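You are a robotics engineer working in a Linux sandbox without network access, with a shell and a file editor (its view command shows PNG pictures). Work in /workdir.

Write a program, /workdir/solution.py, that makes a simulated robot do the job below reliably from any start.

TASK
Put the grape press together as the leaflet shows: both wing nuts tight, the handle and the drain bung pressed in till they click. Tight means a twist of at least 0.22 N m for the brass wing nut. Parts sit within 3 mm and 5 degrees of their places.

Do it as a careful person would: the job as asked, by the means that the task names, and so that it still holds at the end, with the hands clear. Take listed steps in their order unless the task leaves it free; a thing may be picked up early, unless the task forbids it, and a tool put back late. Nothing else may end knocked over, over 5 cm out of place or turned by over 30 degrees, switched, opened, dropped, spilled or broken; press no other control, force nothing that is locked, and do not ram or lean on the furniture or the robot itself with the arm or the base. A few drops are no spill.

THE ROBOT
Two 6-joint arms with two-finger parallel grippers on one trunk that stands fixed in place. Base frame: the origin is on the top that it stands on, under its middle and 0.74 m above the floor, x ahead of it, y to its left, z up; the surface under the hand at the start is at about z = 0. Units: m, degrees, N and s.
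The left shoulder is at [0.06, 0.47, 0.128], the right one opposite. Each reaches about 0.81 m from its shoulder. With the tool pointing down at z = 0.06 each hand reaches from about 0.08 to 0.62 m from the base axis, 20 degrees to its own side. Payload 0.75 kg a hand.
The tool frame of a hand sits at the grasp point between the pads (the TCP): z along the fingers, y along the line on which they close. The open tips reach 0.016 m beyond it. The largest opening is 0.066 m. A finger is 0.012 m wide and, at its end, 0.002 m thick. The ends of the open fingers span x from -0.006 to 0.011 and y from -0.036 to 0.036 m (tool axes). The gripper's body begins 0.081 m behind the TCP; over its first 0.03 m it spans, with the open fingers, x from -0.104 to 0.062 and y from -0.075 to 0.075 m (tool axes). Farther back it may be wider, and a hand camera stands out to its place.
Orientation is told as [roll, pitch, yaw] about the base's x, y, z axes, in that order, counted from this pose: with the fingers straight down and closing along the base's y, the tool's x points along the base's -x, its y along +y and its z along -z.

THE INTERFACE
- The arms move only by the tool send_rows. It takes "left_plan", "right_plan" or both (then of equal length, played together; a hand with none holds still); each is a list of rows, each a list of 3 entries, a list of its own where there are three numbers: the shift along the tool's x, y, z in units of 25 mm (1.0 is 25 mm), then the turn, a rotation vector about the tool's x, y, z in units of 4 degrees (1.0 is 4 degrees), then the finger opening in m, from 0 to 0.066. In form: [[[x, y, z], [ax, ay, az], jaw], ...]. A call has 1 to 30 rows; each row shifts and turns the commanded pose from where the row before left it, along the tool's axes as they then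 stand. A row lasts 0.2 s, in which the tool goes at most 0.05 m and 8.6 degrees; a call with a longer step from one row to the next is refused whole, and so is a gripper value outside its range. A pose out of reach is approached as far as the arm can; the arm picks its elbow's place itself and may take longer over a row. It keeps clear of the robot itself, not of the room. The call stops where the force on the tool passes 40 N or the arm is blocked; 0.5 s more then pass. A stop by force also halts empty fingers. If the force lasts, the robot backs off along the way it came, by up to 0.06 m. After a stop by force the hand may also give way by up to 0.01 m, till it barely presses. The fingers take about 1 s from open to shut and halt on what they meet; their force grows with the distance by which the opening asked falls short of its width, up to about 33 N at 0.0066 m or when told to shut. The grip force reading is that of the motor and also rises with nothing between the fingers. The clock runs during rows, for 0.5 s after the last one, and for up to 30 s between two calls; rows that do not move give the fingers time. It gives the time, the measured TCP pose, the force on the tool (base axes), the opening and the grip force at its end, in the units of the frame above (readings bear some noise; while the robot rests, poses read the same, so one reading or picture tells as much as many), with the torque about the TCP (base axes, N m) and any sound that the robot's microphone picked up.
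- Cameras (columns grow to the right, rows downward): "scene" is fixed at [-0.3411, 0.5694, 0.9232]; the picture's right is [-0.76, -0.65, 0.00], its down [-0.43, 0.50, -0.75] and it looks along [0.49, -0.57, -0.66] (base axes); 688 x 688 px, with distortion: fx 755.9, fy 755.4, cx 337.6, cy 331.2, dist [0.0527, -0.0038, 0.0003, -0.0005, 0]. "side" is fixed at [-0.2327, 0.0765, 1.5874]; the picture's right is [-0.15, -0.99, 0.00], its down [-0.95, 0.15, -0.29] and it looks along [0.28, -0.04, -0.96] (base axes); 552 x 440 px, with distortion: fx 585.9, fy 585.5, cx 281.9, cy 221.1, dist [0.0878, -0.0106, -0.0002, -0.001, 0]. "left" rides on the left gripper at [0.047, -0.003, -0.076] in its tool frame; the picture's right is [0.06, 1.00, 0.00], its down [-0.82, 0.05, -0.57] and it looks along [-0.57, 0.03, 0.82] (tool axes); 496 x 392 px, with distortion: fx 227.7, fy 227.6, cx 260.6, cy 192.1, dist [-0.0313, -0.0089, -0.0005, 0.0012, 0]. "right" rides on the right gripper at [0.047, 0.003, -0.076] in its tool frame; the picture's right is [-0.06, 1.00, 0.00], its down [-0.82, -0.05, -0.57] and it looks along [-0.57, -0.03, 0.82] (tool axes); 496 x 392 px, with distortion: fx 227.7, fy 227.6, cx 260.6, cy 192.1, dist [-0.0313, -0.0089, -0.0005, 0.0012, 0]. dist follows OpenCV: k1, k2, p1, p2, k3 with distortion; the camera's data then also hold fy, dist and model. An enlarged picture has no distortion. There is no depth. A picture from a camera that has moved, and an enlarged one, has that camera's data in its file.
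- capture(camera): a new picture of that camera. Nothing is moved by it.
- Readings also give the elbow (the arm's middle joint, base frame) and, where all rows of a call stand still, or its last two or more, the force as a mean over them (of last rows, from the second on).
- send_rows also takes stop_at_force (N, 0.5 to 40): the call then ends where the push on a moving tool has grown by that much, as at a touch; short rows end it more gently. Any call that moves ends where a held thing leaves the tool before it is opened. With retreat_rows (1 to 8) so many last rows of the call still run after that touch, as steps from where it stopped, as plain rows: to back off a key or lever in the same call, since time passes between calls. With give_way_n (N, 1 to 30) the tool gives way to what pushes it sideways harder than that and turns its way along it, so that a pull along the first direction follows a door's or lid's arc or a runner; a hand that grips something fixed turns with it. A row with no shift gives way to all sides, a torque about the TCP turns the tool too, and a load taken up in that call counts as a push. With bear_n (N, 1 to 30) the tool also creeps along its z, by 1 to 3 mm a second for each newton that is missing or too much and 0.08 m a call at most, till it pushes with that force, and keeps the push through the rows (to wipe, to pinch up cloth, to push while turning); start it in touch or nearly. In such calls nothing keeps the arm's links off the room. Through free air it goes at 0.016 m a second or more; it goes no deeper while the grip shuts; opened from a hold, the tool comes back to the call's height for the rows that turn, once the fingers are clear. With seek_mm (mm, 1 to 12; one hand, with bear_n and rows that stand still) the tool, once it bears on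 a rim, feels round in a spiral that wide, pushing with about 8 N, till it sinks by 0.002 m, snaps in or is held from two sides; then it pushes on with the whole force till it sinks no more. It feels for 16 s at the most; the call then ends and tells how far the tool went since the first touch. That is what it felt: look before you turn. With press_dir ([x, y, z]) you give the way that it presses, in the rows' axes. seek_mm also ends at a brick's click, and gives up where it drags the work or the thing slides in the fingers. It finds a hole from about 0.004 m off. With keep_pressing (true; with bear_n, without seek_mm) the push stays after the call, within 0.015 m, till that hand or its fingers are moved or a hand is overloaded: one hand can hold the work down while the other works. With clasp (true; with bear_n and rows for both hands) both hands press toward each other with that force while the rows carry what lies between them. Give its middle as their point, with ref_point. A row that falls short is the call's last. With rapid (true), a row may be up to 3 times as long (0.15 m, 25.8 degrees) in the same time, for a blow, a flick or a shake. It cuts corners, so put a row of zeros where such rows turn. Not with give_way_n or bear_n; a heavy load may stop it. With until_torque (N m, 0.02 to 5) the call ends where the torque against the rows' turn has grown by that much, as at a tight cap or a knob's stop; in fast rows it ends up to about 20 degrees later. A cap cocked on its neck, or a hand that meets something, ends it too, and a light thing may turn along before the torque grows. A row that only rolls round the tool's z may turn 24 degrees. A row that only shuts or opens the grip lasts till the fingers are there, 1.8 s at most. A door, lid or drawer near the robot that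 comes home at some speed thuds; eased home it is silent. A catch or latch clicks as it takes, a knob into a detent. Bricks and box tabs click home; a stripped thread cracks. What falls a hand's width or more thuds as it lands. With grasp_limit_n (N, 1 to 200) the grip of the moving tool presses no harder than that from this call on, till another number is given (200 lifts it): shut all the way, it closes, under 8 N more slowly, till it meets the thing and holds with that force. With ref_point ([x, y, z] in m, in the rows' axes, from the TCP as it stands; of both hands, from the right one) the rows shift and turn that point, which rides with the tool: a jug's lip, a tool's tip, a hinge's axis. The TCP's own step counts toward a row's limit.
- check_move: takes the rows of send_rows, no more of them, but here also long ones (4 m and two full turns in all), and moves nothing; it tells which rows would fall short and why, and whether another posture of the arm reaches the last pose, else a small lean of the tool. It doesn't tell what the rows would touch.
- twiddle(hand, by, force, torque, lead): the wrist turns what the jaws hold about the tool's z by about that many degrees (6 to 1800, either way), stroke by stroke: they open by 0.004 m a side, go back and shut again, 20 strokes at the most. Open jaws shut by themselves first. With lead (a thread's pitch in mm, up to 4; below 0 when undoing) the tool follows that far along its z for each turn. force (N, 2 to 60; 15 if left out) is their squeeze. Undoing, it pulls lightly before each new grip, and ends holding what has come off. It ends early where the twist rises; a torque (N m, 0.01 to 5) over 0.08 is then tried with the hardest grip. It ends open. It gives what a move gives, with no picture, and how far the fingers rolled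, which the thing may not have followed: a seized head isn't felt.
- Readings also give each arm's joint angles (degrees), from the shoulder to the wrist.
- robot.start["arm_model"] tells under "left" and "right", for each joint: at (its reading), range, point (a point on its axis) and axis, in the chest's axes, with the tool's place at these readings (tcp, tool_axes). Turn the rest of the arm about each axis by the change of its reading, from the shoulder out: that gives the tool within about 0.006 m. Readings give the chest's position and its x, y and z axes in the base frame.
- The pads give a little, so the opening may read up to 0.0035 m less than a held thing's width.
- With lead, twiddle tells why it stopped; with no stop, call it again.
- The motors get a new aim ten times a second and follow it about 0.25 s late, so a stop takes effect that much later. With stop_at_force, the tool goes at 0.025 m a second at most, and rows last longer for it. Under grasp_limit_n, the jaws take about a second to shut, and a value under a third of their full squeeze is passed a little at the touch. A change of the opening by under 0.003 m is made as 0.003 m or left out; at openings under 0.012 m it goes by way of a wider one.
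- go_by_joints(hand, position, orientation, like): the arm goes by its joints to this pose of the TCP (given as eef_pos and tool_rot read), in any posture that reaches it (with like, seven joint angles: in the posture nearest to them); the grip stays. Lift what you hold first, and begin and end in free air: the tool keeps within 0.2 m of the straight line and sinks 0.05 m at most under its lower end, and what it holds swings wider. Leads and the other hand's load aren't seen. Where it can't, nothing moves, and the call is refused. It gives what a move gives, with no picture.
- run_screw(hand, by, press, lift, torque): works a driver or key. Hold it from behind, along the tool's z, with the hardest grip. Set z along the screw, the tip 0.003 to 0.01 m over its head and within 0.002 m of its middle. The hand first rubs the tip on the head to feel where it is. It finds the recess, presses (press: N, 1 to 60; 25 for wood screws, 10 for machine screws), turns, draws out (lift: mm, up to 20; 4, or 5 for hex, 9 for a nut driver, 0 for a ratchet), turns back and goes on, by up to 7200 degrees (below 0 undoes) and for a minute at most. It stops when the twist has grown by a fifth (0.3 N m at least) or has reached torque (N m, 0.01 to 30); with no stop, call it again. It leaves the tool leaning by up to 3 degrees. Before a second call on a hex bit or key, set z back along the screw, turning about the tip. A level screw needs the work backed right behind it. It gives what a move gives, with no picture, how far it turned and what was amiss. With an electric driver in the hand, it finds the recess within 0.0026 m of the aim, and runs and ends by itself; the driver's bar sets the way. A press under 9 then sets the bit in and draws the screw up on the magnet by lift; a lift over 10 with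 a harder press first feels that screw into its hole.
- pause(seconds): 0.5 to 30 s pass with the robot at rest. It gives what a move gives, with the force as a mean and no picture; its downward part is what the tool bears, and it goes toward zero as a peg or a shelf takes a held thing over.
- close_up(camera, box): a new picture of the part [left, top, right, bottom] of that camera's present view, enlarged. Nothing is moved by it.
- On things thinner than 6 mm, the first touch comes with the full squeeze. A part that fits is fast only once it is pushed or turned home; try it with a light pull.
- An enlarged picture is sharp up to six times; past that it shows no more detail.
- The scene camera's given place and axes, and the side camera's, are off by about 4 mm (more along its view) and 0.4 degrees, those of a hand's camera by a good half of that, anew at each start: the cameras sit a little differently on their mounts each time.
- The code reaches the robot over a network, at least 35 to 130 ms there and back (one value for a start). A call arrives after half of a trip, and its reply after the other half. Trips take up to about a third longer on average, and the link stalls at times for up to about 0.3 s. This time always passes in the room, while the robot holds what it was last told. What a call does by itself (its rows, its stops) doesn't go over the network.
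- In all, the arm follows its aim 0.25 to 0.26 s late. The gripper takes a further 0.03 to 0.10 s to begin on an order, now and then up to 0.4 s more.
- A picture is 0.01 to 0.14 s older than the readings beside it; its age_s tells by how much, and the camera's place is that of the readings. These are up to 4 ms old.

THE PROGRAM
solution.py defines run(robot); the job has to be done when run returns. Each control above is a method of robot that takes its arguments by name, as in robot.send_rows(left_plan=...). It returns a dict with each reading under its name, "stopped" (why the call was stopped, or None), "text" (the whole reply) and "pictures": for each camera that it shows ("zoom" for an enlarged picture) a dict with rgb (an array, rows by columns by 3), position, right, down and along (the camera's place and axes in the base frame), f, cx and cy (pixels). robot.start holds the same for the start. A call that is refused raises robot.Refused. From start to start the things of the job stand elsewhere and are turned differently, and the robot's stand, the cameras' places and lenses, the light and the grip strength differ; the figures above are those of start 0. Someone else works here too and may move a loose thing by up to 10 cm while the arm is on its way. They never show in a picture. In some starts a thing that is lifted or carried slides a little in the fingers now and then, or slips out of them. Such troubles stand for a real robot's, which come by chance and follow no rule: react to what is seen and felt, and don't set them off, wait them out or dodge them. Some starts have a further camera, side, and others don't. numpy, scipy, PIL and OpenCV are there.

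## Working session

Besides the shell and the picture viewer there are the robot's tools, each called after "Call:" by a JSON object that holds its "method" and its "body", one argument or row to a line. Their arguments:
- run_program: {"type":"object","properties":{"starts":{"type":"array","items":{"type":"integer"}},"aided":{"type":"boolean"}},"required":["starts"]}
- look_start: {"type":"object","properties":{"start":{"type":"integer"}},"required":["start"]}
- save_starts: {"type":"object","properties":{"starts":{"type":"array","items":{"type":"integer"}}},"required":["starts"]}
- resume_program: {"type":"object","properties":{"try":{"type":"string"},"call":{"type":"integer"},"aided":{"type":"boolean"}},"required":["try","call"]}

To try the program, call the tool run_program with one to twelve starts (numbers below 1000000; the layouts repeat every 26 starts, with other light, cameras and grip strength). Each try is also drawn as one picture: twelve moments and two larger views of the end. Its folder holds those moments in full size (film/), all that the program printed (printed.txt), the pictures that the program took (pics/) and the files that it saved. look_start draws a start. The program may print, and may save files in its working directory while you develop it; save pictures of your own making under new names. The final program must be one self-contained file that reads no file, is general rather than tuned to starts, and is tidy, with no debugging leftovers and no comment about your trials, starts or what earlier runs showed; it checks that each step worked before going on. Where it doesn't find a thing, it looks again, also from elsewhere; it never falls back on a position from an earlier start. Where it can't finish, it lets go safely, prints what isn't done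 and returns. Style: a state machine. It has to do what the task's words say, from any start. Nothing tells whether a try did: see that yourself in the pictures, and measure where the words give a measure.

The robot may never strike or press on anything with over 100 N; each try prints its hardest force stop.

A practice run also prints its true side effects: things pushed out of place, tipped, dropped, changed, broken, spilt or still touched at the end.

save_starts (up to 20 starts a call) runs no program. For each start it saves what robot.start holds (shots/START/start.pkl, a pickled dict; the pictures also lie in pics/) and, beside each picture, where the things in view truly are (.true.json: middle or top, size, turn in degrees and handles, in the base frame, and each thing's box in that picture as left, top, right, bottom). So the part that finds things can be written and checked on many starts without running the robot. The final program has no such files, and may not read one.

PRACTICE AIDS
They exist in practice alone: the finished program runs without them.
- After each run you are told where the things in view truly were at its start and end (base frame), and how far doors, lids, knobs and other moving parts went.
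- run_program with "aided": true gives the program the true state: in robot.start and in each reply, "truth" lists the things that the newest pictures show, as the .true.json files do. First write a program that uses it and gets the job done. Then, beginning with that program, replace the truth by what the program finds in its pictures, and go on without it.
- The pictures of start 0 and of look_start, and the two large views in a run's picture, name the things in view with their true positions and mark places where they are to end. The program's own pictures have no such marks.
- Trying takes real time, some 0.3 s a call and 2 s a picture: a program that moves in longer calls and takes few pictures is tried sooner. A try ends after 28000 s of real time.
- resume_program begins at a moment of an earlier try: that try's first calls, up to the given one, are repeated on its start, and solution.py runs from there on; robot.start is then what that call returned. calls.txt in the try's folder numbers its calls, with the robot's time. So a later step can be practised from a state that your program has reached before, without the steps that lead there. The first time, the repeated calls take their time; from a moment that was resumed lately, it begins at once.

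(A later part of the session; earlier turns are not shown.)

```bash
cd /workdir && cat src/i_plan.py && cat src/c_parts.py
```

```text
# ---------------------------------------------------------------- planning a transfer

BACK_OFF, NUT_BACK_OFF, LIFT, STROKE = 0.04, 0.014, 0.028, 180 * DEG
NEVER = 1e3


class Stop:
    """A place to take or leave a thing: its pose, and the postures backed off from it, at it, and with it lifted."""

    def __init__(self, cost=NEVER, T=None, back=None, at=None, lifted=None):
        self.cost, self.T, self.back, self.at, self.lifted = cost, T, back, at, lifted


def near(solids, point, reach=0.4):
    return [s for s in solids if np.all(s.low < point + reach) and np.all(s.high > point - reach)]


def reachable_stops(arm, grip, poses, lift, back_off, roll):
    for T in poses:
        tool = T @ grip.T
        for at in arm.postures(tool) if tool[2, 2] < 0.1 else ():
            back = arm.posture_near(tool @ pose(-Z * back_off), at)
            lifted = arm.posture_near(raised(tool, lift), at, 60 * DEG)
            if back is not None and lifted is not None and at[5] + roll < JOINT_MAX[5]:
                cost = max(arm.strain(back), arm.strain(at, grip.mass), arm.strain(lifted, grip.mass))
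                if cost < 5:
                    yield Stop(cost, T, back, at, lifted)


def best_stop(arm, grip, poses, lift, solids, opening, surcharge=0.0, back_off=BACK_OFF, roll=0.0):
    """The easiest stop for a thing at one of the poses among the solids, with some roll of the wrist to spare."""
    best, open_hand, shut_hand = Stop(), hand_balls(opening), hand_balls(grip.width)
    for stop in sorted(reachable_stops(arm, grip, poses, lift, back_off, roll), key=lambda stop: stop.cost):
        if stop.cost >= best.cost:
            break
        tool = stop.T @ grip.T
        sweep = [arm_balls(arm, q, open_hand) for q in np.linspace(stop.at, stop.back, 4)]
        sweep += [arm_balls(arm, arm.solve(raised(tool, s * lift), stop.at + s * (stop.lifted - stop.at)), shut_hand)
                  for s in np.linspace(0, 1, 2 + int(lift / 0.02))[1:]]
        room = min(gaps(sweep, near(solids, tool[:3, 3]), 0.01, floor=-0.005).min(), gaps(sweep[:1], []).min() * 3)
        guarded = gaps([balls_at(arm.forward(q - arm.offsets), OPEN_HAND) for q in (stop.at, stop.back)], GUARDED, floor=-1).min()
        stop.cost += (max(0.0, 0.009 - room) / 0.004) ** 2 + (max(0.0, 0.004 - guarded) / 0.003) ** 2
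        if room > 1.5 * MM and stop.cost < best.cost:
            best = stop
    best.cost += surcharge
    return best


class Transfer:
    """One arm's way to bring a thing from where it is to its seat, or to the pose `rest` on the bench."""

    def __init__(self, arm, thing, grip, take, leave, rest=None):
        self.arm, self.thing, self.grip, self.take, self.leave = arm, thing, grip, take, leave
        self.cost, self.rest = grip.cost + take.cost + leave.cost, rest
        if self.cost < NEVER:
            self.cost += 0.05 * travel_time(arm, take.lifted, leave.lifted) + 0.8 * (min(take.lifted[4], leave.lifted[4]) < 0)


def resting_poses(kind, set_down, xs, ys, yaw_step):
    rest, tip = set_down
    yaws = np.arange(0, 360 if min(rest[2, 2], tip[2, 2]) < 0.99 else 180 if kind.turns else 1, yaw_step) * DEG
    return [flat_pose(x, y, yaw) @ rest for x, y, yaw in itertools.product(xs, ys, yaws)]


def clears_bench(kind, grip, T):
    """Whether the hand stays above the bench with a thing at the pose T."""
    return gaps([balls_at(alike @ grip.T, hand_balls(grip.opening)) for alike in kind.alike(T)], [], floor=-0.0035).max() > 0


def cheapest(options):
    return min(options, key=lambda option: option.cost)


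class Planner(Cell):
    """Chooses the arm, the grip and the postures for a transfer."""

    def __init__(self, robot):
        super().__init__(robot)
        self.attempts = Counter()

    def ways(self, kind):
        return [(arm, grip) for arm in self.arms for grip in kind.grips]

    def parts_to_come(self, kind):
        """The solids of the parts that will be in the press by the time that a kind of part is wanted."""
        filled = [thing.seat for thing in self.things]
        seats = itertools.takewhile(lambda seat: seat.kind is not kind, SEATS)
        return [solid.moved(self.base.T @ seat.T) for seat in seats if seat not in filled for solid in seat.kind.solids]

    def takes(self, thing, T=None, solids=None, wanted=None):
        """For each arm and grip, the stop that takes a thing; `wanted` tells which of them are worth working out."""
        poses = thing.kind.alike(thing.T if T is None else T)
        solids = self.solids(thing) if solids is None else solids
        return [best_stop(arm, grip, poses, LIFT, solids, grip.opening, thing.failures[arm, grip] + thing.failures[arm])
                if worth else Stop() for (arm, grip), worth in zip(self.ways(thing.kind), wanted or itertools.repeat(True))]

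    def among_best(self, kind, stops, count=8):
        """For each arm and grip, whether its stop is one of the easiest."""
        costs = [stop.cost + grip.cost for stop, (_, grip) in zip(stops, self.ways(kind))]
        return [cost < NEVER and cost <= min(min(costs) + 5, sorted(costs)[count - 1]) for cost in costs]

    def leave(self, arm, grip, seat, solids):
        """The stop that leaves a part at its seat."""
        T, surcharge = raised(self.base.T @ seat.T, seat.slide), self.attempts[seat, arm, grip]
        if seat.kind is not NUT:
            return best_stop(arm, grip, seat.kind.alike(T), seat.lift, solids, grip.release, surcharge)
        poses = [T @ flat_pose(0, 0, yaw * DEG) for yaw in range(0, 360, 15)]
        roll = STROKE + 12 * DEG if grip.T[2, 2] < -math.cos(7 * DEG) else 0.0
        stop = best_stop(arm, grip, poses, seat.lift, solids, grip.release, 0.0, NUT_BACK_OFF, roll)
        stop.cost = 2.5 * stop.cost + surcharge
        return stop

    def leaves(self, seat, solids):
        return [self.leave(arm, grip, seat, solids) if grip.fits else Stop() for arm, grip in self.ways(seat.kind)]

    def transfer(self, thing, takes, leaves):
        return cheapest(Transfer(arm, thing, grip, take, leave)
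                        for (arm, grip), take, leave in zip(self.ways(thing.kind), takes, leaves))

    def pick_up(self, thing, stops):
        """The easiest of some stops, as a transfer that leads nowhere yet."""
        return self.transfer(thing, stops, [Stop(0, lifted=stop.lifted) for stop in stops])

    def room_at(self, kind, poses, solids, rises):
        balls = kind.balls[::max(1, len(kind.balls) // 60)]
        return np.min([gaps([balls_at(raised(T, z), balls) for T in poses], solids, 0.05, -1) for z in rises], 0)

    def spots(self, thing, set_down, least=0.02):
        """Resting poses for a part on free places of the bench, with the room around each."""
        kind = thing.kind
        found = resting_poses(kind, set_down, np.arange(0.1, 0.54, 0.03), np.arange(-0.54, 0.55, 0.03), 45)
        room = self.room_at(kind, found, self.solids(thing) + [tube(125, 0, 200).moved(self.base.T)], (-0.035, 0, 0.035))
        return [(T, gap) for T, gap in zip(found, room) if gap > least]

    def tight_spots(self, thing, set_down):
        """Resting poses between the two arms at which a part just fits in."""
        kind = thing.kind
        found = resting_poses(kind, set_down, np.arange(0.08, 0.42, 0.015), np.arange(-0.12, 0.13, 0.015), 22.5)
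        room = self.room_at(kind, found, self.solids(thing) + self.parts_to_come(kind), (0, 0.035))
        return [(T, gap / 2) for T, gap in zip(found, room) if gap > 0.01]

    def relay(self, thing, leaves, spots, worst=NEVER):
        """A transfer to one of the places that `spots` gives, from which one of the stops `leaves` is within reach.

        The way on from there counts no more than `worst`.
        """
        kind, best, least_cost = thing.kind, None, NEVER
        for rest, tip in kind.set_downs:
            takes = self.takes(thing, wanted=[clears_bench(kind, grip, rest @ tip) for _, grip in self.ways(kind)])
            if rest is kind.rests[0] and cheapest(takes).cost < NEVER:
                break
        else:
            return None, NEVER
        ends = [self.pick_up(thing, stops) for stops in (takes, leaves)]
        solids, wanted = self.solids(thing) + self.parts_to_come(kind), [self.among_best(kind, stops) for stops in (takes, leaves)]

        def guess(spot):
            reach = [norm(spot[0][:2, 3] - end.arm.shoulder[:2]) for end in ends if end.cost < NEVER]
            return max(0.48, *reach) + max(0.0, 0.27 - min(reach)) - 2 * spot[1] + 0.05 * norm(spot[0][:2, 3] - thing.T[:2, 3])
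        for index, (T, room) in enumerate(sorted(spots(thing, (rest, tip)), key=guess)[:250]):
            first = self.transfer(thing, takes, self.takes(thing, T @ tip, solids, wanted[0]))
            first.rest, cost = T, first.cost + (0.05 - room) / 0.02
            if cost < least_cost:
                cost += min(worst, self.transfer(thing, self.takes(thing, T, solids, wanted[1]), leaves).cost)
            if cost < least_cost:
                best, least_cost = first, cost
            if least_cost < ends[0].cost + min(worst, ends[1].cost) + 1.5 + index / 12:
                break
        return best, least_cost

    def crowds(self, beam):
        """Whether the loose beam reaches over or close to the press or another part."""
        others = [s for thing in self.things if thing is not beam and thing.kind.grips for s in thing.solids()]
        shadow = [balls_at(raised(beam.T, z), BEAM.balls) for z in (-0.04, 0)]
        return gaps(shadow, others + self.base.solids(), floor=-1).min() < 0.02

    def will_be_shut_in(self, thing):
        """Whether a loose part lies so close to the press that it will be hard to take once the press has grown."""
        coming = self.parts_to_come(thing.kind)
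        if thing.checked is thing.T or not coming or norm(thing.T[:2, 3] - self.base.T[:2, 3]) > 0.2 + thing.kind.radius:
            return False
        fixed = self.solids(*[other for other in self.things if other.kind.grips and not other.seat])
        now, later = (cheapest(self.takes(thing, solids=solids)).cost for solids in (fixed, fixed + coming))
        if later < max(2.5, now + 1):
            thing.checked = thing.T
        return thing.checked is not thing.T

    def share_out(self, seats):
        """The transfer for the first of some like seats that leaves easy parts for the others, and that seat's stops."""
        things, leaves = self.loose(seats[0].kind), []
        fitting = [grip.fits for _, grip in self.ways(seats[0].kind)]
        solids = self.solids(*things[:len(things) == 1])
        for seat in seats:
            leaves.append(self.leaves(seat, solids))
            solids = solids + [solid.moved(self.base.T @ seat.T) for solid in seat.kind.solids]
        options = [[self.transfer(thing, takes, stops) for stops in leaves]
                   for thing, takes in ((thing, self.takes(thing, wanted=fitting)) for thing in things)]
        rows, columns = linear_sum_assignment([[min(option.cost, 12) for option in row] for row in options])
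        LOG('share', [(options[r][k].arm.hand[0], STAVE.grips.index(options[r][k].grip) if seats[0].kind is STAVE else 0, round(min(options[r][k].cost, 99), 1)) for k, r in sorted(zip(columns, rows))])  #D
        return options[rows[np.argmin(columns)]][0], leaves[0]


def carried_balls(kind, hold, width):
    return np.vstack([hand_balls(width), balls_at(hold, kind.balls)])


# ---------------------------------------------------------------- the parts (sizes in mm)

POST_Y, SLOT_RADIUS, DECK_Z = 94.0, 58.0, 30.1
SLEEVE_Z, SHOULDER_Z, STUD_Z = 62.0, 158.3, 188.0
DRAIN_X, SPOUT_Z = -106.0, 21.7
SLOT_ANGLES = [(15 + 30 * k) * DEG for k in range(12)]
STAVE_LENGTH, SLOT_FLOOR_Z, RACK_FLOOR_Z = 115.7, 12.0, 8.0
BAR_Z, SPINDLE_Z, SQUARE_Z = 39.0, 73.0, 87.0
POCKETS = [(x, y) for x in (-46, 0, 46) for y in (-26, 26)]
PINCH, TIP = np.array([3.0, 0, 10.0]), np.array([2.2, 0, 16.0])
X, Y, Z = np.eye(3)


class Grip:
    """The tool's pose in a part's frame, with the part's width there and the opening that clears it.

    `cost` rates the grip, and `fits` tells whether it is firm enough to fit the part with, or only to carry it.
    """

    def __init__(self, point, closing, along, tilt, width, opening, cost=0.0, fits=True, pinch=PINCH):
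        axes = np.stack([np.cross(closing, along), closing, along], 1) @ rot_y(-tilt * DEG)
        self.T, self.pinch = pose(np.asarray(point) * MM, axes) @ pose(-pinch * MM), pinch * MM
        self.width, self.opening, self.cost, self.fits = width * MM, opening * MM, cost, fits
        self.release, self.mass = min(self.opening, self.width + 9 * MM), 0.0
        self.widths = max(1 * MM, self.width - 4.5 * MM), self.width + 2 * MM

    def at(self, T):
        """The same grip with the tool at another pose."""
        grip = copy.copy(self)
        grip.T = T
        return grip


class RoughGrip(Grip):
    """A grip at a slant, for a small part in an awkward place.  The part may turn as the fingers shut."""

    def __init__(self, point, closing, along, tilt, width, opening, cost, pinch=PINCH + 2.5 * Z):
        super().__init__(point, closing, along, tilt, width, opening, cost, False, pinch)
        self.widths = 3 * MM, self.opening - 4 * MM


def presses(height, x=0, tilts=(-15, -8, 0, 8, 15, 25, 35)):
    """Ways to set the shut fingertips on a part's top; leaning, they touch it with one corner."""
    return [Grip((x, 0, height), closing, -Z, tilt, 0, 0, abs(tilt) / 30, pinch=TIP + X * 5 * np.sign(tilt))
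            for closing in ((X, Y, -X, -Y) if x else (X, Y)) for tilt in tilts]


class Kind:
    """A sort of thing: its looks, its bulk, the poses it rests in and the ways to hold it.

    `turns` tells how often it looks the same in one turn about its z axis; 0 stands for round.
    After a fall it may also lie in one of the ways `fallen`: turned about its x axis, and rolled about its z axis.
    Each of the `set_downs`, best first, names a resting pose and the angle by which it is tipped from that when let go.
    """

    def __init__(self, name, pieces, solids, turns, rests=(np.eye(4),), mass=0.0, centre_z=0.0, grips=(),
                 fallen=(), set_downs=((0, 0),), presses=()):
        self.name, self.mesh, self.solids, self.turns, self.rests = name, in_mm(*pieces), solids, turns, list(rests)
        self.mass, self.centre, self.grips, self.presses = mass, Z * centre_z * MM, grips, presses
        self.all_rests = self.rests + [self.lying(rot_x(pitch * DEG) @ rot_z(roll * DEG)) for pitch, roll in fallen]
        self.set_downs = [(self.all_rests[k], self.tipped(self.all_rests[k], rot_x(angle * DEG))) for k, angle in set_downs]
        for grip in grips:
            grip.mass = mass
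        a, b = (self.mesh.corners[self.mesh.edges[:, k]] for k in (0, 1))
        points = np.vstack([np.linspace(u, v, 2 + int(norm(v - u) / 0.007)) for u, v in zip(a, b)])
        points = points[np.argsort(-np.linalg.norm(points - self.centre, axis=1))]
        points = points[np.unique(np.round(points / 0.007), axis=0, return_index=True)[1]]
        self.balls = np.column_stack([points, np.zeros(len(points))])
        self.radius = float(np.linalg.norm(points - self.centre, axis=1).max())

    def lying(self, R):
        return pose((*-R[:2] @ self.centre, -(self.mesh.corners @ R[2]).min()), R)

    def tipped(self, rest, R):
        """The turn R about the edge on which the part then stands, in the part's own frame."""
        corners = place(rest, self.mesh.corners)
        edge = corners[np.argmin(corners @ R[2])] * (0, 1, 1)
        return inverse(rest) @ pose(edge, R) @ pose(-edge) @ rest

    def alike(self, T):
        """The poses that cannot be told from T."""
        count = self.turns or 24
        if not self.turns and abs(T[2, 2]) < 0.7:
            T = T @ flat_pose(0, 0, math.atan2(T[2, 1], T[2, 0]))
        return [T @ flat_pose(0, 0, 2 * math.pi * k / count) for k in range(count)]


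def around(count):
    return [rot_z(2 * math.pi * k / count) @ X for k in range(count)]


def base_kind():
    pieces = [lathe([(81.5, 0), (81.5, 20.2), (79.5, 20.2), (79.5, 7.2), (60, 7.2), (60, 0)], RED, 48, closed=True),
              lathe([(72.8, 5), (72.8, DECK_Z)], RED, 12),
              block(43, 32, 0, SPOUT_Z, RED).moved((-100.5, 0, 0)),
              hole(circle(5.1, SPOUT_Z, 16) + (DRAIN_X, 0, 0), RED)]
    slot = hole(oblong(12.1, 23.2, DECK_Z) + (SLOT_RADIUS, 0, 0), RED)
    pieces += [slot.moved(R=rot_z(a)) for a in SLOT_ANGLES]
    solids = [tube(81.5, 0, 21), tube(72, 0, DECK_Z), box(43, 32, 0, SPOUT_Z, (-100.5, 0)), box(37, 261, 0, 12)]
    for side in (1, -1):
        post = joined(lathe([(9.7, 5), (9.7, SLEEVE_Z)], RED, 16), lathe([(6, 57), (6, SHOULDER_Z)], STEEL, 16),
                      lathe([(4, 155), (4, STUD_Z - 1), (3, STUD_Z)], STEEL, 16))
        pieces += [post.moved((0, side * POST_Y, 0)), block(37, 60.6, 0, 11.3, RED).moved((0, side * 100.3, 0))]
        solids += [tube(r, 0, z, at=(0, side * POST_Y)) for r, z in ((9.7, SLEEVE_Z), (6, SHOULDER_Z), (4, STUD_Z))]
    return Kind("base", pieces, solids, 1)


def stave_kind():
    grips = [Grip((0, 0, STAVE_LENGTH - 8), closing, -Z, tilt, width, width + 14, cost + abs(tilt - 8) / 40)
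             for closing, width, cost in ((X, 12, 0), (Y, 23, 0.4)) for tilt in (-8, 0, 8, 16, 24, 32)]
    grips += [Grip((0, 0, STAVE_LENGTH - depth), closing, -Z, tilt, width, width + 14, 0.5, False, PINCH + short * Z)
              for closing, width, short in ((X, 12, 2), (Y, 23, 4.2)) for tilt, depth in ((50, 12), (70, 25), (90, 35), (-60, 20))]
    rings = [oblong(9.2, 20.2, 0, 0.05), oblong(12, 23, 2.2, 1.4), oblong(12, 23, STAVE_LENGTH - 1.4, 1.4),
             oblong(9.2, 20.2, STAVE_LENGTH, 0.05)]
    lying = pose((-58 * MM, 0, 6 * MM), rot_y(90 * DEG)), pose((0, 58 * MM, 11.5 * MM), rot_x(90 * DEG))
    return Kind("stave", [loft(rings, OAK)], [box(12, 23, 0, STAVE_LENGTH)], 2, (np.eye(4), *lying),
                mass=0.025, centre_z=STAVE_LENGTH / 2, grips=grips, set_downs=((0, 0), (1, 0), (2, 0)),
                presses=presses(STAVE_LENGTH))


def rack_kind(full):
    pieces = [block(136, 97, 0, RACK_FLOOR_Z, OAK)] + [block(29.7, 36.8, 4, 28, OAK).moved((*at, 0)) for at in POCKETS]
    if full:
        pieces += [block(12, 23, RACK_FLOOR_Z, RACK_FLOOR_Z + STAVE_LENGTH, OAK, 1.5).moved((*at, 0)) for at in POCKETS]
    return Kind("rack", pieces, [box(136, 97, 0, RACK_FLOOR_Z), box(122, 89, 0, 28)], 2, centre_z=40 if full else 14)


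def hoop_kind():
    pieces = [lathe([(69.5, 0), (69.5, 16), (66, 16), (66, 0)], BLACK, 48, closed=True)]
    for side in (1, -1):
        pieces += [block(40, 26, 0, 16, BLACK).moved((side * 88, 0, 0)), hole(circle(6.7, 16, 16) + (side * POST_Y, 0, 0), BLACK)]
    grips = [Grip((87, 0, 14), closing, -Z, tilt, 42, 56, abs(tilt - 5) / 40) for closing in (X, -X) for tilt in (0, 15, 30, 42)]
    by_the_ear = [Grip((101, 0, 11), -Y * np.sign(tilt), -Z, tilt, 26, 40, abs(tilt) / 60) for tilt in (28, 38, 48, 58, -45, -55, -65)]
    return Kind("eared hoop", pieces, [tube(69.5, 0, 16, 66), box(40, 26, 0, 16, (88, 0)), box(40, 26, 0, 16, (-88, 0))],
                2, mass=0.15, centre_z=8, grips=grips, presses=by_the_ear)


def top_kind():
    pieces = [lathe([(69.5, 0), (69.5, 19), (54.6, 19), (54.6, 16), (66, 16), (66, 0)], TIN, 48, closed=True)]
    grips = [Grip((62, 0, 18), closing, -Z, tilt, 15, 31, abs(tilt - 10) / 40) for closing in (X, -X) for tilt in (0, 12, 24)]
    return Kind("top hoop", pieces, [tube(69.5, 0, 19, 66), tube(69.5, 16, 19, 54.6)], 0,
                mass=0.12, centre_z=12, grips=grips, presses=presses(19, 62))


def follower_kind():
    pieces = [lathe([(47.5, 0), (50.5, 3), (50.5, 14)], OAK, 48), lathe([(15, 5), (15, 83.6)], OAK),
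              lathe([(11, 80), (11, 84)], STEEL)]
    grips = [Grip((0, 0, 73), Y, -Z, tilt, 30, 46, abs(tilt - 8) / 40) for tilt in (-10, 0, 10, 20, 30, 40)]
    grips += [Grip((0, 0, 58), Y, -Z, tilt, 30, 46, 1, False) for tilt in (-85, -72, 72, 85)]
    return Kind("follower", pieces, [tube(50.5, 0, 14), tube(15, 0, 84)], 0, mass=0.12, centre_z=25, grips=grips,
                fallen=[(117, 0)], set_downs=((0, 0), (0, 38), (1, 0)), presses=presses(84))


def beam_kind():
    pieces = [block(220, 26, BAR_Z, BAR_Z + 16, RED), lathe([(17, 35), (17, 59), (14.5, 62)], RED),
              lathe([(7.5, 0), (7.5, SPINDLE_Z)], STEEL, 16), block(10, 10, 60, SQUARE_Z, STEEL)]
    pieces += [hole(circle(4.4, BAR_Z + 16, 16) + (side * POST_Y, 0, 0), RED) for side in (1, -1)]
    grips = [Grip((0, 0, 50), Y, -Z, tilt, 34, 52, abs(tilt - 10) / 40, False) for tilt in (-10, 0, 10, 20, 30, 40)]
    grips += [Grip((0, 0, SPINDLE_Z + 9.4 + abs(tilt) / 13), X, -Z, tilt, 10, 26, abs(tilt - 5) / 40)
              for tilt in (-10, 0, 10, 20, 30, 40, 50)]
    grips += [Grip((0, 0, SPINDLE_Z + 7), X, -Z, tilt, 10, 26, 1, False) for tilt in (-45, 55)]
    grips += [Grip((0, 0, 23), X, -Z, tilt, 15, 31, 3, False) for tilt in (-102, 102)]
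    return Kind("beam", pieces, [box(220, 26, BAR_Z, BAR_Z + 16), tube(17, 35, 62), tube(8, 0, SQUARE_Z)], 2,
                (np.eye(4), pose(Z * 12 * MM)), mass=0.3, centre_z=46, grips=grips, fallen=[(90, 0)],
                set_downs=((0, 0), (2, 0)), presses=presses(BAR_Z + 16, 72))


def nut_kind():
    wing = [(8.5, 1), (16, 4.1), (20.3, 13), (19.4, 21.1), (12.9, 22.1), (8.5, 10.9)]
    wing = loft([np.array([(x, y, z) for x, z in wing]) for y in (2.2, -2.2)], BRASS)
    pieces = [lathe([(9.3, 0), (9.3, 11)], BRASS), hole(circle(4.2, 11, 12), BRASS), wing, wing.moved(R=rot_z(math.pi))]
    grips = [Grip((0, 0, 13), X, -Z, tilt, 40.4, 54, cost, pinch=11.5 * Z)
             for tilt, cost in ((0, 0), (4, 1), (-4, 1), (12, 2.2), (20, 3), (-12, 2.2), (-20, 3))]
    grips += [Grip((0, 0, 15), X, -Z, tilt, 40.4, 56, 1, False) for tilt in (-30, 30)]
    grips += [Grip((0, 0, 7.5), Y, -Z, tilt, 18.6, 30, 0.5, False, PINCH + 3.5 * Z) for tilt in (0, 20, -25)]
    grips += [RoughGrip((0, 0, height), rot_z(side * slant * DEG) @ X, -Z, tilt, width, width + 14, cost)
              for slant, height, width, cost in ((13, 14, 40, 1.5), (34, 8.5, 34, 3), (56, 8, 22, 2), (73, 8, 19, 1.5))
              for side in (1, -1) for tilt in (0, -30, 30)]
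    grips += [Grip((0, 0, 10.5), X, -Z, tilt, 40.4, 54, 1, False, PINCH + 2 * Z) for tilt in (-150, -120, -78, 76, 86, 120, 150)]
    grips += [RoughGrip((0, 0, 15), rot_z(slant * DEG) @ X, -Z, tilt, 40, 54, 2, PINCH + Z * (1.3 if abs(tilt) < 80 else -1))
              for slant in (17, -17) for tilt in (-90, -66, -54, 54, 66, 90)]
    return Kind("wing nut", pieces, [tube(9.3, 0, 11), box(40.4, 4.4, 3, 22)], 2, mass=0.03, centre_z=9, grips=grips,
                fallen=[(90, 19), (90, -19), (123, 0), (180, 0)], set_downs=((0, 0), (0, 30), (1, 0), (2, 0), (3, 0)))


def handle_kind():
    barrel = lathe([(5.3, 8), (8.2, 20), (9.2, 44.1), (7.2, 52.3), (3.1, 54.3)], OAK, 16)
    pieces = [loft([oblong(23.8, 23.8, 0), oblong(23.8, 23.8, 27.8), oblong(20.2, 20.2, 30)], BLACK),
              hole(oblong(10.5, 10.5, 0), BLACK).moved(R=rot_x(math.pi))]
    pieces += [barrel.moved((0, 0, 19.8), rot_y(side * 90 * DEG)) for side in (1, -1)]
    grips = [Grip((0, 0, 14), Y, -Z, tilt, 24, 40, abs(tilt - 5) / 40) for tilt in (-10, 0, 10, 20, 30)]
    grips += [Grip((end * 30, 0, 19.8), rot_x(roll * DEG) @ Z * end * side, rot_x(roll * DEG) @ -Y, tilt * side, 16.8, 26,
                   abs(tilt) / 60, False, PINCH + 2.5 * Z)
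              for end in (1, -1) for side in (1, -1) for roll, tilt in ((20, 0), (18, 12), (0, 0), (0, 25))]
    grips += [Grip((0, 0, 4), X, -Z, tilt, 24, 36, 0.5, False, PINCH + 2.5 * Z) for tilt in (-145, -132, 132, 145)]
    return Kind("handle", pieces, [box(24, 24, 0, 30), box(108, 17, 11, 29)], 2,
                (np.eye(4), pose((0, 18 * MM, 12 * MM), rot_x(90 * DEG))), mass=0.08, centre_z=18, grips=grips,
                fallen=[(180, 0)], set_downs=((0, 18), (1, 0)), presses=presses(30))


def bung_kind():
    pieces = [lathe([(9, 12), (9, 30), (7, 32)], OAK), lathe([(4, 0), (5, 2.2), (5, 14)], OAK, 16)]
    grips = [Grip((0, 0, 25), Y, -Z, tilt, 18, 34, cost, True, PINCH + 3.5 * Z)
             for tilt, cost in ((-45, 0), (-38, 0), (-55, 0.4), (30, 1.2), (38, 1.5), (48, 2.5))]
    grips += [Grip((0, 0, 22), Y, -Z, tilt, 18, 32, 0.3, False, PINCH + 2 * Z) for tilt in (-140, -120, -90, -65, 60, 90, 115, 132)]
    grips += [RoughGrip((0, 0, height), rot_x(side * slant * DEG) @ Y, X, tilt, width, width + 16, cost)
              for slant, height, width, cost in ((20, 22, 23, 1.5), (42, 22, 27, 3), (68, 18, 32, 3), (90, 16, 32, 1.5))
              for side in (1, -1) for tilt in (0, -30, 30)]
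    return Kind("bung", pieces, [tube(9, 12, 32), tube(5, 0, 12)], 0,
                (pose((-20 * MM, 0, 9 * MM), rot_y(90 * DEG)),), mass=0.005, centre_z=20, grips=grips, fallen=[(0, 0), (180, 0)],
                presses=presses(32, tilts=(-35, -25, -12, 0, 12, 25)))


def cradle_kind():
    pieces = [block(164, 52, 0, 6, OAK)]
    for x in (66, -66):
        pieces += [block(20, 44, 3, 48, OAK).moved((x, 0, 0))] + [block(20, 8, 45, 54, OAK).moved((x, y, 0)) for y in (18, -18)]
    return Kind("cradle", pieces, [box(164, 52, 0, 6), box(20, 44, 0, 54, (66, 0)), box(20, 44, 0, 54, (-66, 0))], 2, centre_z=20)


def leaflet_kind():
    slope = pose(R=rot_y(28 * DEG))
    return Kind("leaflet", [block(2, 421, 0, 292, PAPER).moved(R=slope[:3, :3])],
                [box(40, 431, 0, 297, (15, 0)).moved(slope), box(160, 431, 0, 30, (80, 0))], 1, centre_z=100)


BASE, STAVE, RACK, FULL_RACK, HOOP, TOP = base_kind(), stave_kind(), rack_kind(False), rack_kind(True), hoop_kind(), top_kind()
FOLLOWER, BEAM, NUT, HANDLE, BUNG, CRADLE = follower_kind(), beam_kind(), nut_kind(), handle_kind(), bung_kind(), cradle_kind()
LEAFLET = leaflet_kind()
BLOCK = Kind("block", [block(40, 40, 0, 20, OAK), hole(circle(5.3, 20, 16), OAK)], [box(40, 40, 0, 20)], 4, centre_z=10)


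class Seat:
    """A place in the press: the part's pose in the base's frame, and the heights over it at which the part may catch.

    Where a part is not put all the way down in one go, the first stretch ends at the height `free`.
    It is brought to a halt `over` the first of those heights.
    """

    def __init__(self, name, kind, x, y, z, yaw, gates, free=None, over=8):
        self.name, self.kind, self.T = name, kind, flat_pose(x * MM, y * MM, yaw, z * MM)
        self.slide = 0.0 if free is None else (free - z) * MM
        self.gates = [(gate - z) * MM - self.slide for gate in gates]
        self.clicks = kind in (HANDLE, BUNG)
        self.lift = self.gates[0] + over * MM


STAVE_TOP_Z, BEAM_Z = SLOT_FLOOR_Z + STAVE_LENGTH, SHOULDER_Z - BAR_Z
SLOTS = [Seat(f"stave {k + 1}", STAVE, SLOT_RADIUS * math.cos(a), SLOT_RADIUS * math.sin(a), SLOT_FLOOR_Z, a, [DECK_Z])
         for k, a in enumerate(np.take(SLOT_ANGLES, [2, 3, 8, 9, 1, 4, 7, 10, 0, 5, 6, 11]))]
HOOP_SEAT = Seat("eared hoop", HOOP, 0, 0, SLEEVE_Z, 90 * DEG, [STUD_Z, SHOULDER_Z, STAVE_TOP_Z], STAVE_TOP_Z - 5)
TOP_SEAT = Seat("top hoop", TOP, 0, 0, STAVE_TOP_Z - 16, 0, [STAVE_TOP_Z], STAVE_TOP_Z - 8)
FOLLOWER_SEAT = Seat("follower", FOLLOWER, 0, 0, DECK_Z, 0, [STAVE_TOP_Z + 3])
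BEAM_SEAT = Seat("beam", BEAM, 0, 0, BEAM_Z, 90 * DEG, [STUD_Z - BAR_Z - 0.5])
NUT_SEATS = [Seat(f"{hand} wing nut", NUT, 0, side * POST_Y, SHOULDER_Z + 16.5, 0, [STUD_Z], STUD_Z - 6.5, over=6)
             for hand, side in zip(HANDS, (1, -1))]
HANDLE_SEAT = Seat("handle", HANDLE, 0, 0, BEAM_Z + SPINDLE_Z, 90 * DEG, [BEAM_Z + SQUARE_Z])
BUNG_SEAT = Seat("bung", BUNG, DRAIN_X, 0, SPOUT_Z - 9.7, 0, [SPOUT_Z], over=20)


class Thing:
    """One thing on the bench, in a hand or in the press."""

    def __init__(self, kind, T):
        self.kind, self.T, self.seat, self.checked = kind, T, None, None
        self.failures, self.missed = Counter(), 0

    @property
    def centre(self):
        return place(self.T, self.kind.centre)

    def solids(self, T=None):
        return [solid.moved(self.T if T is None else T) for solid in self.kind.solids]
```

```bash
cd /workdir && cat src/j_hands.py && cat x_all.py x_drop.py hooks.py
```

```text
# ---------------------------------------------------------------- taking, carrying and leaving things

class Setback(Exception):
    """A step did not go as planned."""


class Hands(Planner):
    """The moves that all steps share.  One arm works at a time while the other waits at home."""

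    def __init__(self, robot):
        super().__init__(robot)
        self.held = self.hold = self.holder = None

    def balls(self, arm):
        return carried_balls(self.held.kind, self.hold, arm.width) if self.holder is arm else hand_balls(arm.jaw)

    def route(self, arm, q):
        path = any_path(arm, arm.q, q, self.balls(arm), self.solids(self.held))
        if path is None:
            raise Setback("no free path")
        return path

    def travel(self, arm, path):
        room = path_gaps(arm, path, self.balls(arm), self.solids(self.held))
        arm.shed_drift()
        arm.follow(path, np.clip(room / 0.025, 0.25, 1.0))

    def room_for_jaw(self, arm, jaw):
        sweep = np.vstack([hand_balls(width) for width in np.linspace(arm.jaw, jaw, 5)])
        return path_gaps(arm, [arm.q], sweep, self.solids(), 0.03)[0]

    def go(self, arm, q, jaw=None):
        """Goes to a posture; the empty fingers take a new opening first, where they have the room."""
        if jaw is not None and abs(jaw - arm.jaw) > 1 * MM:
            if self.room_for_jaw(arm, jaw) < 6 * MM:
                for path in ways_out(arm, arm.q, self.balls(arm), self.solids())[:1]:
                    self.travel(arm, path)
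            if self.room_for_jaw(arm, jaw) < 0.02:
                arm.set_jaw(jaw)
            arm.jaw = jaw
        self.travel(arm, self.route(arm, q))

    def open_to_look(self, arm):
        """Opens shut fingers, which hide what is under them, as far as there is room."""
        if arm.jaw < 0.02:
            arm.set_jaw(next((jaw for jaw in (0.04, 0.03) if self.room_for_jaw(arm, jaw) > 3 * MM), 0.02))

    def move(self, arm, q, jaw=None):
        for other in self.arms:
            if other is not arm and np.abs(other.q - self.home(other)).max() > 5 * DEG:
                self.arm = other
                self.go(other, self.home(other), OPEN)
        self.arm = arm
        self.go(arm, q, jaw)

    def line(self, arm, T, speed=0.3, **options):
        path = arm.straight(arm.q, T, 0.005)
        if path is None:
            raise Setback("out of reach")
        arm.follow(path, speed, **options)

    def back_off(self, arm, direction):
        """Draws the hand back in a straight line, as far as it has room and reach for."""
        for length in (0.04, 0.02, 0.008):
            path = arm.straight(arm.q, shifted(arm.tool, direction * length), 0.005)
            if path is not None:
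                room = path_gaps(arm, path, self.balls(arm), self.solids(self.held))
                if room[-1] > min(room[0], 5 * MM) - 1 * MM:
                    return arm.follow(path, 0.3, learn=False)

    # looking closely

    def close_photo(self, arm, points, margin):
        """An enlarged picture around some points."""
        local = place(inverse(arm.camera(arm.reading)), points)
        uv, size = arm.lens.pixels(local), arm.lens.size
        pad = margin * arm.lens.f[0] / max(0.05, local[:, 2].mean())
        low, high = np.clip(uv.min(0) - pad, 0, size), np.clip(uv.max(0) + pad, 0, size)
        half = size / 2 * max(0.2, ((high - low) / size).max())
        if half[0] > 0.42 * size[0]:
            return arm.photo()
        centre = np.clip((low + high) / 2, half, size - half)
        return arm.photo(np.r_[centre - half, centre + half])

    def sight(self, arm, thing, shift, lean, depth, others=(), enough=0.52):
        """Fits a resting thing in a close picture; where it shows badly, more widely and from other poses too."""
        kind, fits = thing.kind, []
        picture = self.close_photo(arm, place(thing.T, kind.balls[:, :3]), 3 * shift * MM)
        view = self.view(picture, self.blockers(thing))
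        cov = spread((shift, shift, depth), (lean, lean, max(1.5, 0.04 * shift / kind.radius)))

        def fit_at(T, scale):
            return find_pose(kind.mesh, T, about(cov * scale ** 2, T[:3, 3] - place(T, kind.centre)), [view])
        starts = [thing.T] if thing.T[2, 2] > 0.7 else [thing.T, spun(thing.T, thing.centre, math.pi)]
        fit = max((fit_at(T, 1) for T in starts), key=lambda fit: fit.share)
        if fit.share < enough:
            fits = [fit_at(T, 2) for T in [thing.T, *others]]
        best = max([fit] + fits, key=lambda other: other.share)
        if best.share < 0.52 and (kind is NUT or kind is BUNG and abs(best.T[2, 2]) < 0.7):
            angles = np.arange(20, 180 if abs(best.T[2, 2]) > 0.7 else 360, 20) * DEG
            fits += [fit_at(spun(best.T, thing.centre, angle), 2) for angle in angles]
        LOG('refit', kind.name, f6(offset(thing.T, fit.T)), fit.share, fit.count, *[round(f.share, 2) for f in fits])  #D
        fit = max([fit] + [other for other in fits if other.count > 40], key=lambda other: other.share + 0.07 * (other is fit))
        SHOW('refit ' + kind.name, view, (kind.mesh, fit.T))  #D
        return fit

    def refit(self, arm, thing, shift=4.0, lean=0.8, depth=1.2, others=()):
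        """Measures anew where a resting thing is."""
        fit = self.sight(arm, thing, shift, lean, depth, others)
        if fit.share < 0.3 or fit.count < 40:
            thing.missed += 1
            if thing.seat is None or thing.missed > 2:
                self.lose(thing, thing.centre)
            raise Setback(f"the {thing.kind.name} is not where it was")
        thing.T, thing.missed = fit.T, 0

    def lose(self, thing, near):
        """Notes that a thing has to be looked for, first of all near a point."""
        if thing is self.held:
            self.held = self.holder = self.arm.load = None
        self.things.remove(thing)
        thing.seat, thing.missed = None, 0
        self.lost.append((thing, near))

    def see_hold(self, arm):
        """Measures how the held thing sits in the fingers; it may have slid, or swung about the line between them."""
        kind, best = self.held.kind, None
        picture = self.close_photo(arm, place(arm.tool @ self.hold, kind.balls[:, :3]), 0.012)
        view, tool = self.view(picture, self.blockers(self.held)), arm.forward(picture.reading + arm.offsets)
        droop = np.r_[0, 0, 0, np.cross(place(self.hold, kind.centre) - PINCH * MM, tool[2, :3])] * 4 * DEG / 0.07
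        for swing, scale in [(0, 1), (0, 3)] + [(sign * swing, 2) for swing in (15, 30, 45, 65, 85) for sign in (1, -1)]:
            hold = pose(PINCH * MM, rot_y(swing * DEG)) @ pose(-PINCH * MM) @ self.hold
            cov = spread((2 * scale, 0.7, 2 * scale), (1.5, 4 * scale, 1.5)) + np.outer(droop, droop)
            cov = turned(about(cov, hold[:3, 3] - PINCH * MM), tool[:3, :3])
            fit = find_pose(kind.mesh, tool @ hold, cov, [view], 2 + scale, 1500 * scale)
            LOG('hold', kind.name, f6(offset(self.hold, inverse(tool) @ fit.T)), fit.share, fit.count, 'w', arm.width * 1e3)  #D
            if best is None or fit.share > best.share + 0.05 and fit.count > 40:
                best = fit
            if best.share > (0.38 if scale == 3 else 0.5):
                break
        SHOW('hold ' + kind.name, view, (kind.mesh, best.T))  #D
        if best.share < 0.35 or best.count < 40:
            raise Setback(f"the {kind.name} has slipped")
        self.hold = inverse(tool) @ best.T

    def open_view(self, arm, path):
        """The index of the last posture on a path at which nothing hides the held thing from the camera."""
        points = place(inverse(arm.mount) @ self.hold, self.held.kind.balls[:, :3])
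        points = points[arm.lens.inside(arm.lens.pixels(points)) & (points[:, 2] > 0.02)]
        hiding = []
        for q in path:
            view = View(arm.lens, arm.forward(q) @ arm.mount, self.blockers(self.held))
            hiding.append(hidden(points * (1 + 0.03 / np.linalg.norm(points, axis=1, keepdims=True)), view.blockers).sum())
        return len(path) - 1 - int(np.argmin(hiding[::-1]))

    def see_press(self, arm, spot=None):
        """The base's pose as this arm finds it, all over or closely around a spot; the beam shows it too, once it is on."""
        picture, calibration = arm.photo() if spot is None else self.close_photo(arm, spot[None], 0.03), self.calibration
        beams = [beam for beam in self.all(BEAM) if beam.seat]
        mesh = joined(BASE.mesh, *[BEAM.mesh.moved(BEAM_SEAT.T[:3, 3], BEAM_SEAT.T[:3, :3]) for _ in beams])
        blockers = self.blockers(self.base, self.held, *beams)
        if self.holder is arm:
            blockers.append((self.held.kind.mesh, arm.tool @ self.hold))
        view, prior = self.view(picture, blockers), calibration.base
        fit = find_pose(mesh, prior, calibration.doubt(arm, picture.reading) + spread(0.8, 0.15), [view], 2, 300)
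        LOG('base', f6(offset(prior, fit.T)), fit.share, fit.count, 'sd', f6(np.sqrt(np.diag(fit.cov))))  #D
        SHOW('base', view, (mesh, fit.T))  #D
        return fit.T if fit.share > 0.4 and fit.count > 60 else prior

    # taking and leaving

    def grasp(self, arm, thing, grip, stop):
        self.move(arm, stop.back, grip.opening)
        self.refit(arm, thing)
        thing.T = min(thing.kind.alike(thing.T), key=lambda T: norm(offset(T, stop.T)[3:]))
        if not thing.kind.turns:
            thing.T = thing.T @ flat_pose(0, 0, yaw_of(inverse(thing.T) @ stop.T))
        if norm(offset(thing.T, stop.T)[3:]) > 20 * DEG:
            raise Setback(f"the {thing.kind.name} lies another way")
        tool = thing.T @ grip.T
        arm.settle(tool @ pose(-Z * BACK_OFF), tolerance=1.5 * MM, tries=1)
        self.line(arm, tool)
        LOG('at', f6(offset(tool, arm.tool)), 'q', arm.q / DEG)  #D
        if arm.settle(tool, tolerance=0.8 * MM, height=0.7) > 3 * MM:
            raise Setback(f"the hand does not get to the {thing.kind.name}")
        before = arm.tool
        arm.set_jaw(0)
        LOG('shut', f6(offset(tool, arm.tool)), arm.width * 1e3, arm.reply[arm.hand + '_finger_force'])  #D
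        if not grip.widths[0] < arm.width < grip.widths[1]:
            raise Setback(f"the fingers missed the {thing.kind.name}")
        hold = inverse(before) @ thing.T
        pinched = place(grip.T, PINCH * MM)
        hold[1, 3] -= place(hold, pinched)[1]
        self.held, self.hold, self.holder, arm.dropped = thing, hold, arm, False
        arm.load = thing.kind.mass, place(hold, thing.kind.centre)
        self.line(arm, raised(arm.tool, LIFT))

    def posture_for(self, arm, T, q):
        """The posture near q that puts the held thing at the pose T."""
        found = arm.posture_near(T @ inverse(self.hold), q)
        if found is None:
            raise Setback("out of reach")
        return found

    def bring(self, arm, T, speed, **options):
        """Moves the held thing straight to the pose T, and tells how far above that it has stayed."""
        self.line(arm, T @ inverse(self.hold), speed, **options)
        return self.height_over(arm, T)

    def height_over(self, arm, T):
        """How far the held thing's highest point is above where the pose T puts it."""
        points = self.held.kind.balls[:, :3]
        return (place(arm.tool @ self.hold, points) - place(T, points))[:, 2].max()

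    def let_go(self, arm, opening, back_off=BACK_OFF):
        self.held.T = arm.tool @ self.hold
        self.held = self.holder = arm.load = None
        arm.follow([arm.q, arm.q], learn=False, relax=False)
        arm.set_jaw(opening)
        path = arm.straight(arm.q, arm.tool @ pose(-Z * back_off), 0.005)
        if path is None:
            self.back_off(arm, UP)
        elif back_off:
            arm.follow(path, 0.4)

def run(robot): drive(robot)

def run(robot):
    rng=np.random.default_rng(int(abs(robot.start['left_eef_pos'][0]*1e4+robot.start['right_eef_pos'][1]*1e5)))
    todo={STAVE:1,BEAM:1,NUT:2,HANDLE:1}; fell=[]
    grasp=Hands.grasp
    def dropping(self,arm,thing,grip,stop):
        grasp(self,arm,thing,grip,stop)
        if not todo.get(thing.kind): return
        todo[thing.kind]-=1
        up={STAVE:0.07,BEAM:0.0,HOOP:0.05,FOLLOWER:0.07}.get(thing.kind,0.04)
        if thing.kind is STAVE:
            spots=sorted(self.spots(thing,STAVE.set_downs[1],0.04),key=lambda s:norm(s[0][:2,3]-thing.T[:2,3]))
            self.line(arm,raised(arm.tool,0.13))
            T=arm.tool.copy(); T[:2,3]=place(spots[0][0],STAVE.centre)[:2]
            with contextlib.suppress(Setback): self.line(arm,T,0.8); self.line(arm,raised(arm.tool,-0.12),0.6)
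        else:
            self.line(arm,raised(arm.tool,up+0.002))
        ang={NUT:70,FOLLOWER:65,HANDLE:60,BUNG:70,HOOP:15,BEAM:14}.get(thing.kind,20)
        for k in range(8):
            ax=rot_z(rng.uniform(0,6.3))@X
            T=pose(arm.tool[:3,3],turn(ax*ang*DEG*(1-k/12))@arm.tool[:3,:3]); path=arm.straight(arm.q,T)
            if path and path_gaps(arm,path,self.balls(arm),self.solids(thing))[3:].min(initial=1)>0.008:
                arm.follow(path,0.8); break
        arm.load=None; arm.set_jaw(min(OPEN,arm.width+0.02)); arm.dropped=True
        fell.append(thing.kind); LOG('DROP',thing.kind.name,k,arm.tool[:3,3])
        raise Stopped('the held thing left the tool')
    Hands.grasp=dropping
    loose=Cell.loose
    def only(self,kind):
        found=loose(self,kind)
        return found[-1:] if kind is STAVE and STAVE in fell else found
    Cell.loose=only
    def screw(self): self.line(self.arm,self.arm.tool@pose(-Z*NUT_BACK_OFF),0.4); return self.finish()
    Job.screw=screw
    drive(robot,[SLOTS[0],BEAM_SEAT,*NUT_SEATS,HANDLE_SEAT],1900)

# ---- dev hooks
import pickle,time,sys,types,io,os,traceback,glob
np.set_printoptions(precision=2,suppress=True,linewidth=220)
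class DEV: f=None; calls=0; t=0; n=0; pics=True; first=0
def f6(v): return '[%s|%s]'%(' '.join('%.1f'%x for x in v[:3]*1e3),' '.join('%.1f'%x for x in v[3:]/DEG))
def LOG(*a):
    if DEV.f: print('%d %.0f'%(DEV.calls,DEV.t),*[('%.2f'%x if isinstance(x,float) else x) for x in a],file=DEV.f,flush=True)
def raw(p): return dict(rgb=p.rgb,f=p.f[0],fy=p.f[1],cx=p.centre[0],cy=p.centre[1],camera=p.camera,hand=p.arm.hand if p.arm else None,reading=p.reading,width=p.width,white=p.white,**({} if p.dist is None else dict(dist=p.dist)))
def SHOW(tag,view,*placed):
    if not (DEV.f and DEV.pics): return
    pic=view.picture; im=(255*(pic.rgb/255.)**.7).astype(np.uint8).copy()
    for (m,T),col in zip(placed,[(0,255,255),(0,255,0),(255,0,255)]*9):
        o=view.outline(m,T,spacing=4.)
        for u in np.round(view.pixels(T,o.points)).astype(int): cv2.circle(im,(int(u[0]),int(u[1])),0,col,-1)
    os.makedirs('v',exist_ok=True); name='v/%04d_%s'%(DEV.calls,tag.replace(' ','_'))
    cv2.imwrite(name+'.jpg',im[...,::-1],[cv2.IMWRITE_JPEG_QUALITY,92])
    np.savez(name+'.npz',cam=inverse(view.to_camera),Ts=[T for m,T in placed],f=pic.f,c=pic.centre,dist=[] if pic.dist is None else pic.dist,white=pic.white,width=pic.width or 0,
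             tool=pic.arm.forward(pic.reading+pic.arm.offsets) if pic.arm else np.eye(4),jpg=cv2.imencode('.jpg',pic.rgb,[cv2.IMWRITE_JPEG_QUALITY,97,cv2.IMWRITE_JPEG_SAMPLING_FACTOR,cv2.IMWRITE_JPEG_SAMPLING_FACTOR_444])[1])
class Proxy:
    def __init__(self,r): self.r=r; self.start=r.start; self.Refused=r.Refused
    def __getattr__(self,n):
        f=getattr(self.r,n)
        def g(**k):
            DEV.calls+=1; out=f(**k); DEV.t=out.get('t',DEV.t)
            txt=out.get('text','')
            snd=[l for l in txt.split('\n') if 'sound' in l.lower() or 'microphone' in l.lower() or 'heard' in l.lower()]
            if out.get('stopped') or snd or n in('twiddle',): LOG('!!',n,str(out.get('stopped')).replace('the force on the tool passed its limit at','F').replace('(the readings are from after the stop)','').replace('the commanded pose is now the measured one','cmd=meas')[:230],snd,[out[h+'_joint angles'][3] for h in HANDS], txt[:400].replace('\n',' / ') if n=='twiddle' else '')
            odd=[l for l in txt.split('\n') if l and not l.startswith(('t:','left_','right_','chest','heard','stopped','stops so far')) and 'joints allow' not in l]
            if odd and n not in('capture','close_up'): LOG('??',n,[l[:260] for l in odd])
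            return out
        return g
def _kinds(): return {n:v for n,v in globals().items() if isinstance(v,Kind)}
def SAVE(obj,tag):
    if not DEV.f: return
    K={id(v):('k',n) for n,v in _kinds().items()}
    for n,v in _kinds().items():
        K[id(v.mesh)]=('m',n)
        for i,g in enumerate(v.grips): K[id(g)]=('g',n,i)
    for i,v in enumerate(SEATS): K[id(v)]=('s',i)
    class P(pickle.Pickler):
        def persistent_id(s,o):
            if isinstance(o,Proxy): return ('r',0)
            if isinstance(o,type) and globals().get(o.__name__) is o and o.__module__==Kind.__module__: return ('c',o.__name__)
            return K.get(id(o))
    os.makedirs('s',exist_ok=True)
    f=os.path.abspath('s/%04d_%s.pkl'%(DEV.calls,tag.replace(' ','_')))
    P(open(f,'wb')).dump(obj); r=max((a.reply for a in obj.arms),key=lambda r:r['t'])
    open('states.txt','a').write('%s %.2f %.4f\n'%(os.path.basename(f),r['t'],r['left_eef_pos'][0]+r['right_eef_pos'][1]))
def RESTORE(path,robot):
    class U(pickle.Unpickler):
        def persistent_load(s,p): return robot if p[0]=='r' else SEATS[p[1]] if p[0]=='s' else globals()[p[1]].grips[p[2]] if p[0]=='g' else globals()[p[1]].mesh if p[0]=='m' else globals()[p[1]]
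    DEV.calls=int(os.path.basename(path)[:4])
    return U(open(path,'rb')).load()
def begin(robot):
    DEV.f=open('log.txt','w'); cv2.setNumThreads(1); return Proxy(robot)
def RESUME(robot):
    """the saved state whose time is nearest to robot.start's"""
    t=robot.start['t']; best=None
    for d0,l in [(os.path.dirname(p),l) for p in sorted(glob.glob('/workdir/runs/*/states.txt')) for l in open(p)]:
        f,tt,w=l.split(); f=d0+'/s/'+f
        d=abs(float(tt)-t)+100*abs(float(w)-robot.start['left_eef_pos'][0]-robot.start['right_eef_pos'][1])
        if os.path.exists(f) and (best is None or d<=best[0]): best=(d,f)
    LOG('resume',best); c=RESTORE(best[1],robot)
    for a in c.arms: a.robot=robot
    return c
def SNAP(c,tag):
    if not DEV.f: return
    os.makedirs('v',exist_ok=True); a=c.arm
    ims=[a.photo().rgb]+[c.fixed_photo(n).rgb for n in c.fixed_cameras[:1]]
    for k,im in enumerate(ims): cv2.imwrite('v/%04d_snap_%s%d.jpg'%(DEV.calls,tag,k),(255*(im/255.)**.7).astype(np.uint8)[...,::-1])
    LOG('snap',tag,a.hand,a.tool[:3,3],'w',a.width*1e3)
def KEEP(c,thing,near):
    if not DEV.f: return
    r=[(a.reply,a.lens) for a in c.arms]; pics=c.pictures; c.pictures=[]; c.kept=[raw(p) for p in pics]
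    for a in c.arms: a.reply={k:v for k,v in a.reply.items() if k!='pictures'}
    SAVE(c,'search'); c.pictures=pics; c.kept=None
def drive(robot,seats=None,limit=4000):
    robot=begin(robot); c=Job(robot); t0=time.process_time()
    if seats: SEATS[:]=seats
    try:
        while c.state!='done' and DEV.t<limit:
            if c.state=='stop' and c.open_seats() and c.calibration:
                LOG('SKIP',c.seat.name); print('SKIP',c.seat.name); SAVE(c,'skip')
                if c.held: c.step()
                c.lost=[]; c.finished.append(c.open_seats()[0]); c.setbacks=0; c.state='choose'
            c.step()
    except Exception: LOG(traceback.format_exc()); print('CRASH',traceback.format_exc()[-150:])
    LOG('END',len(c.finished),'cpu',time.process_time()-t0); print('END',len(c.finished),'t %.0f'%DEV.t)
```

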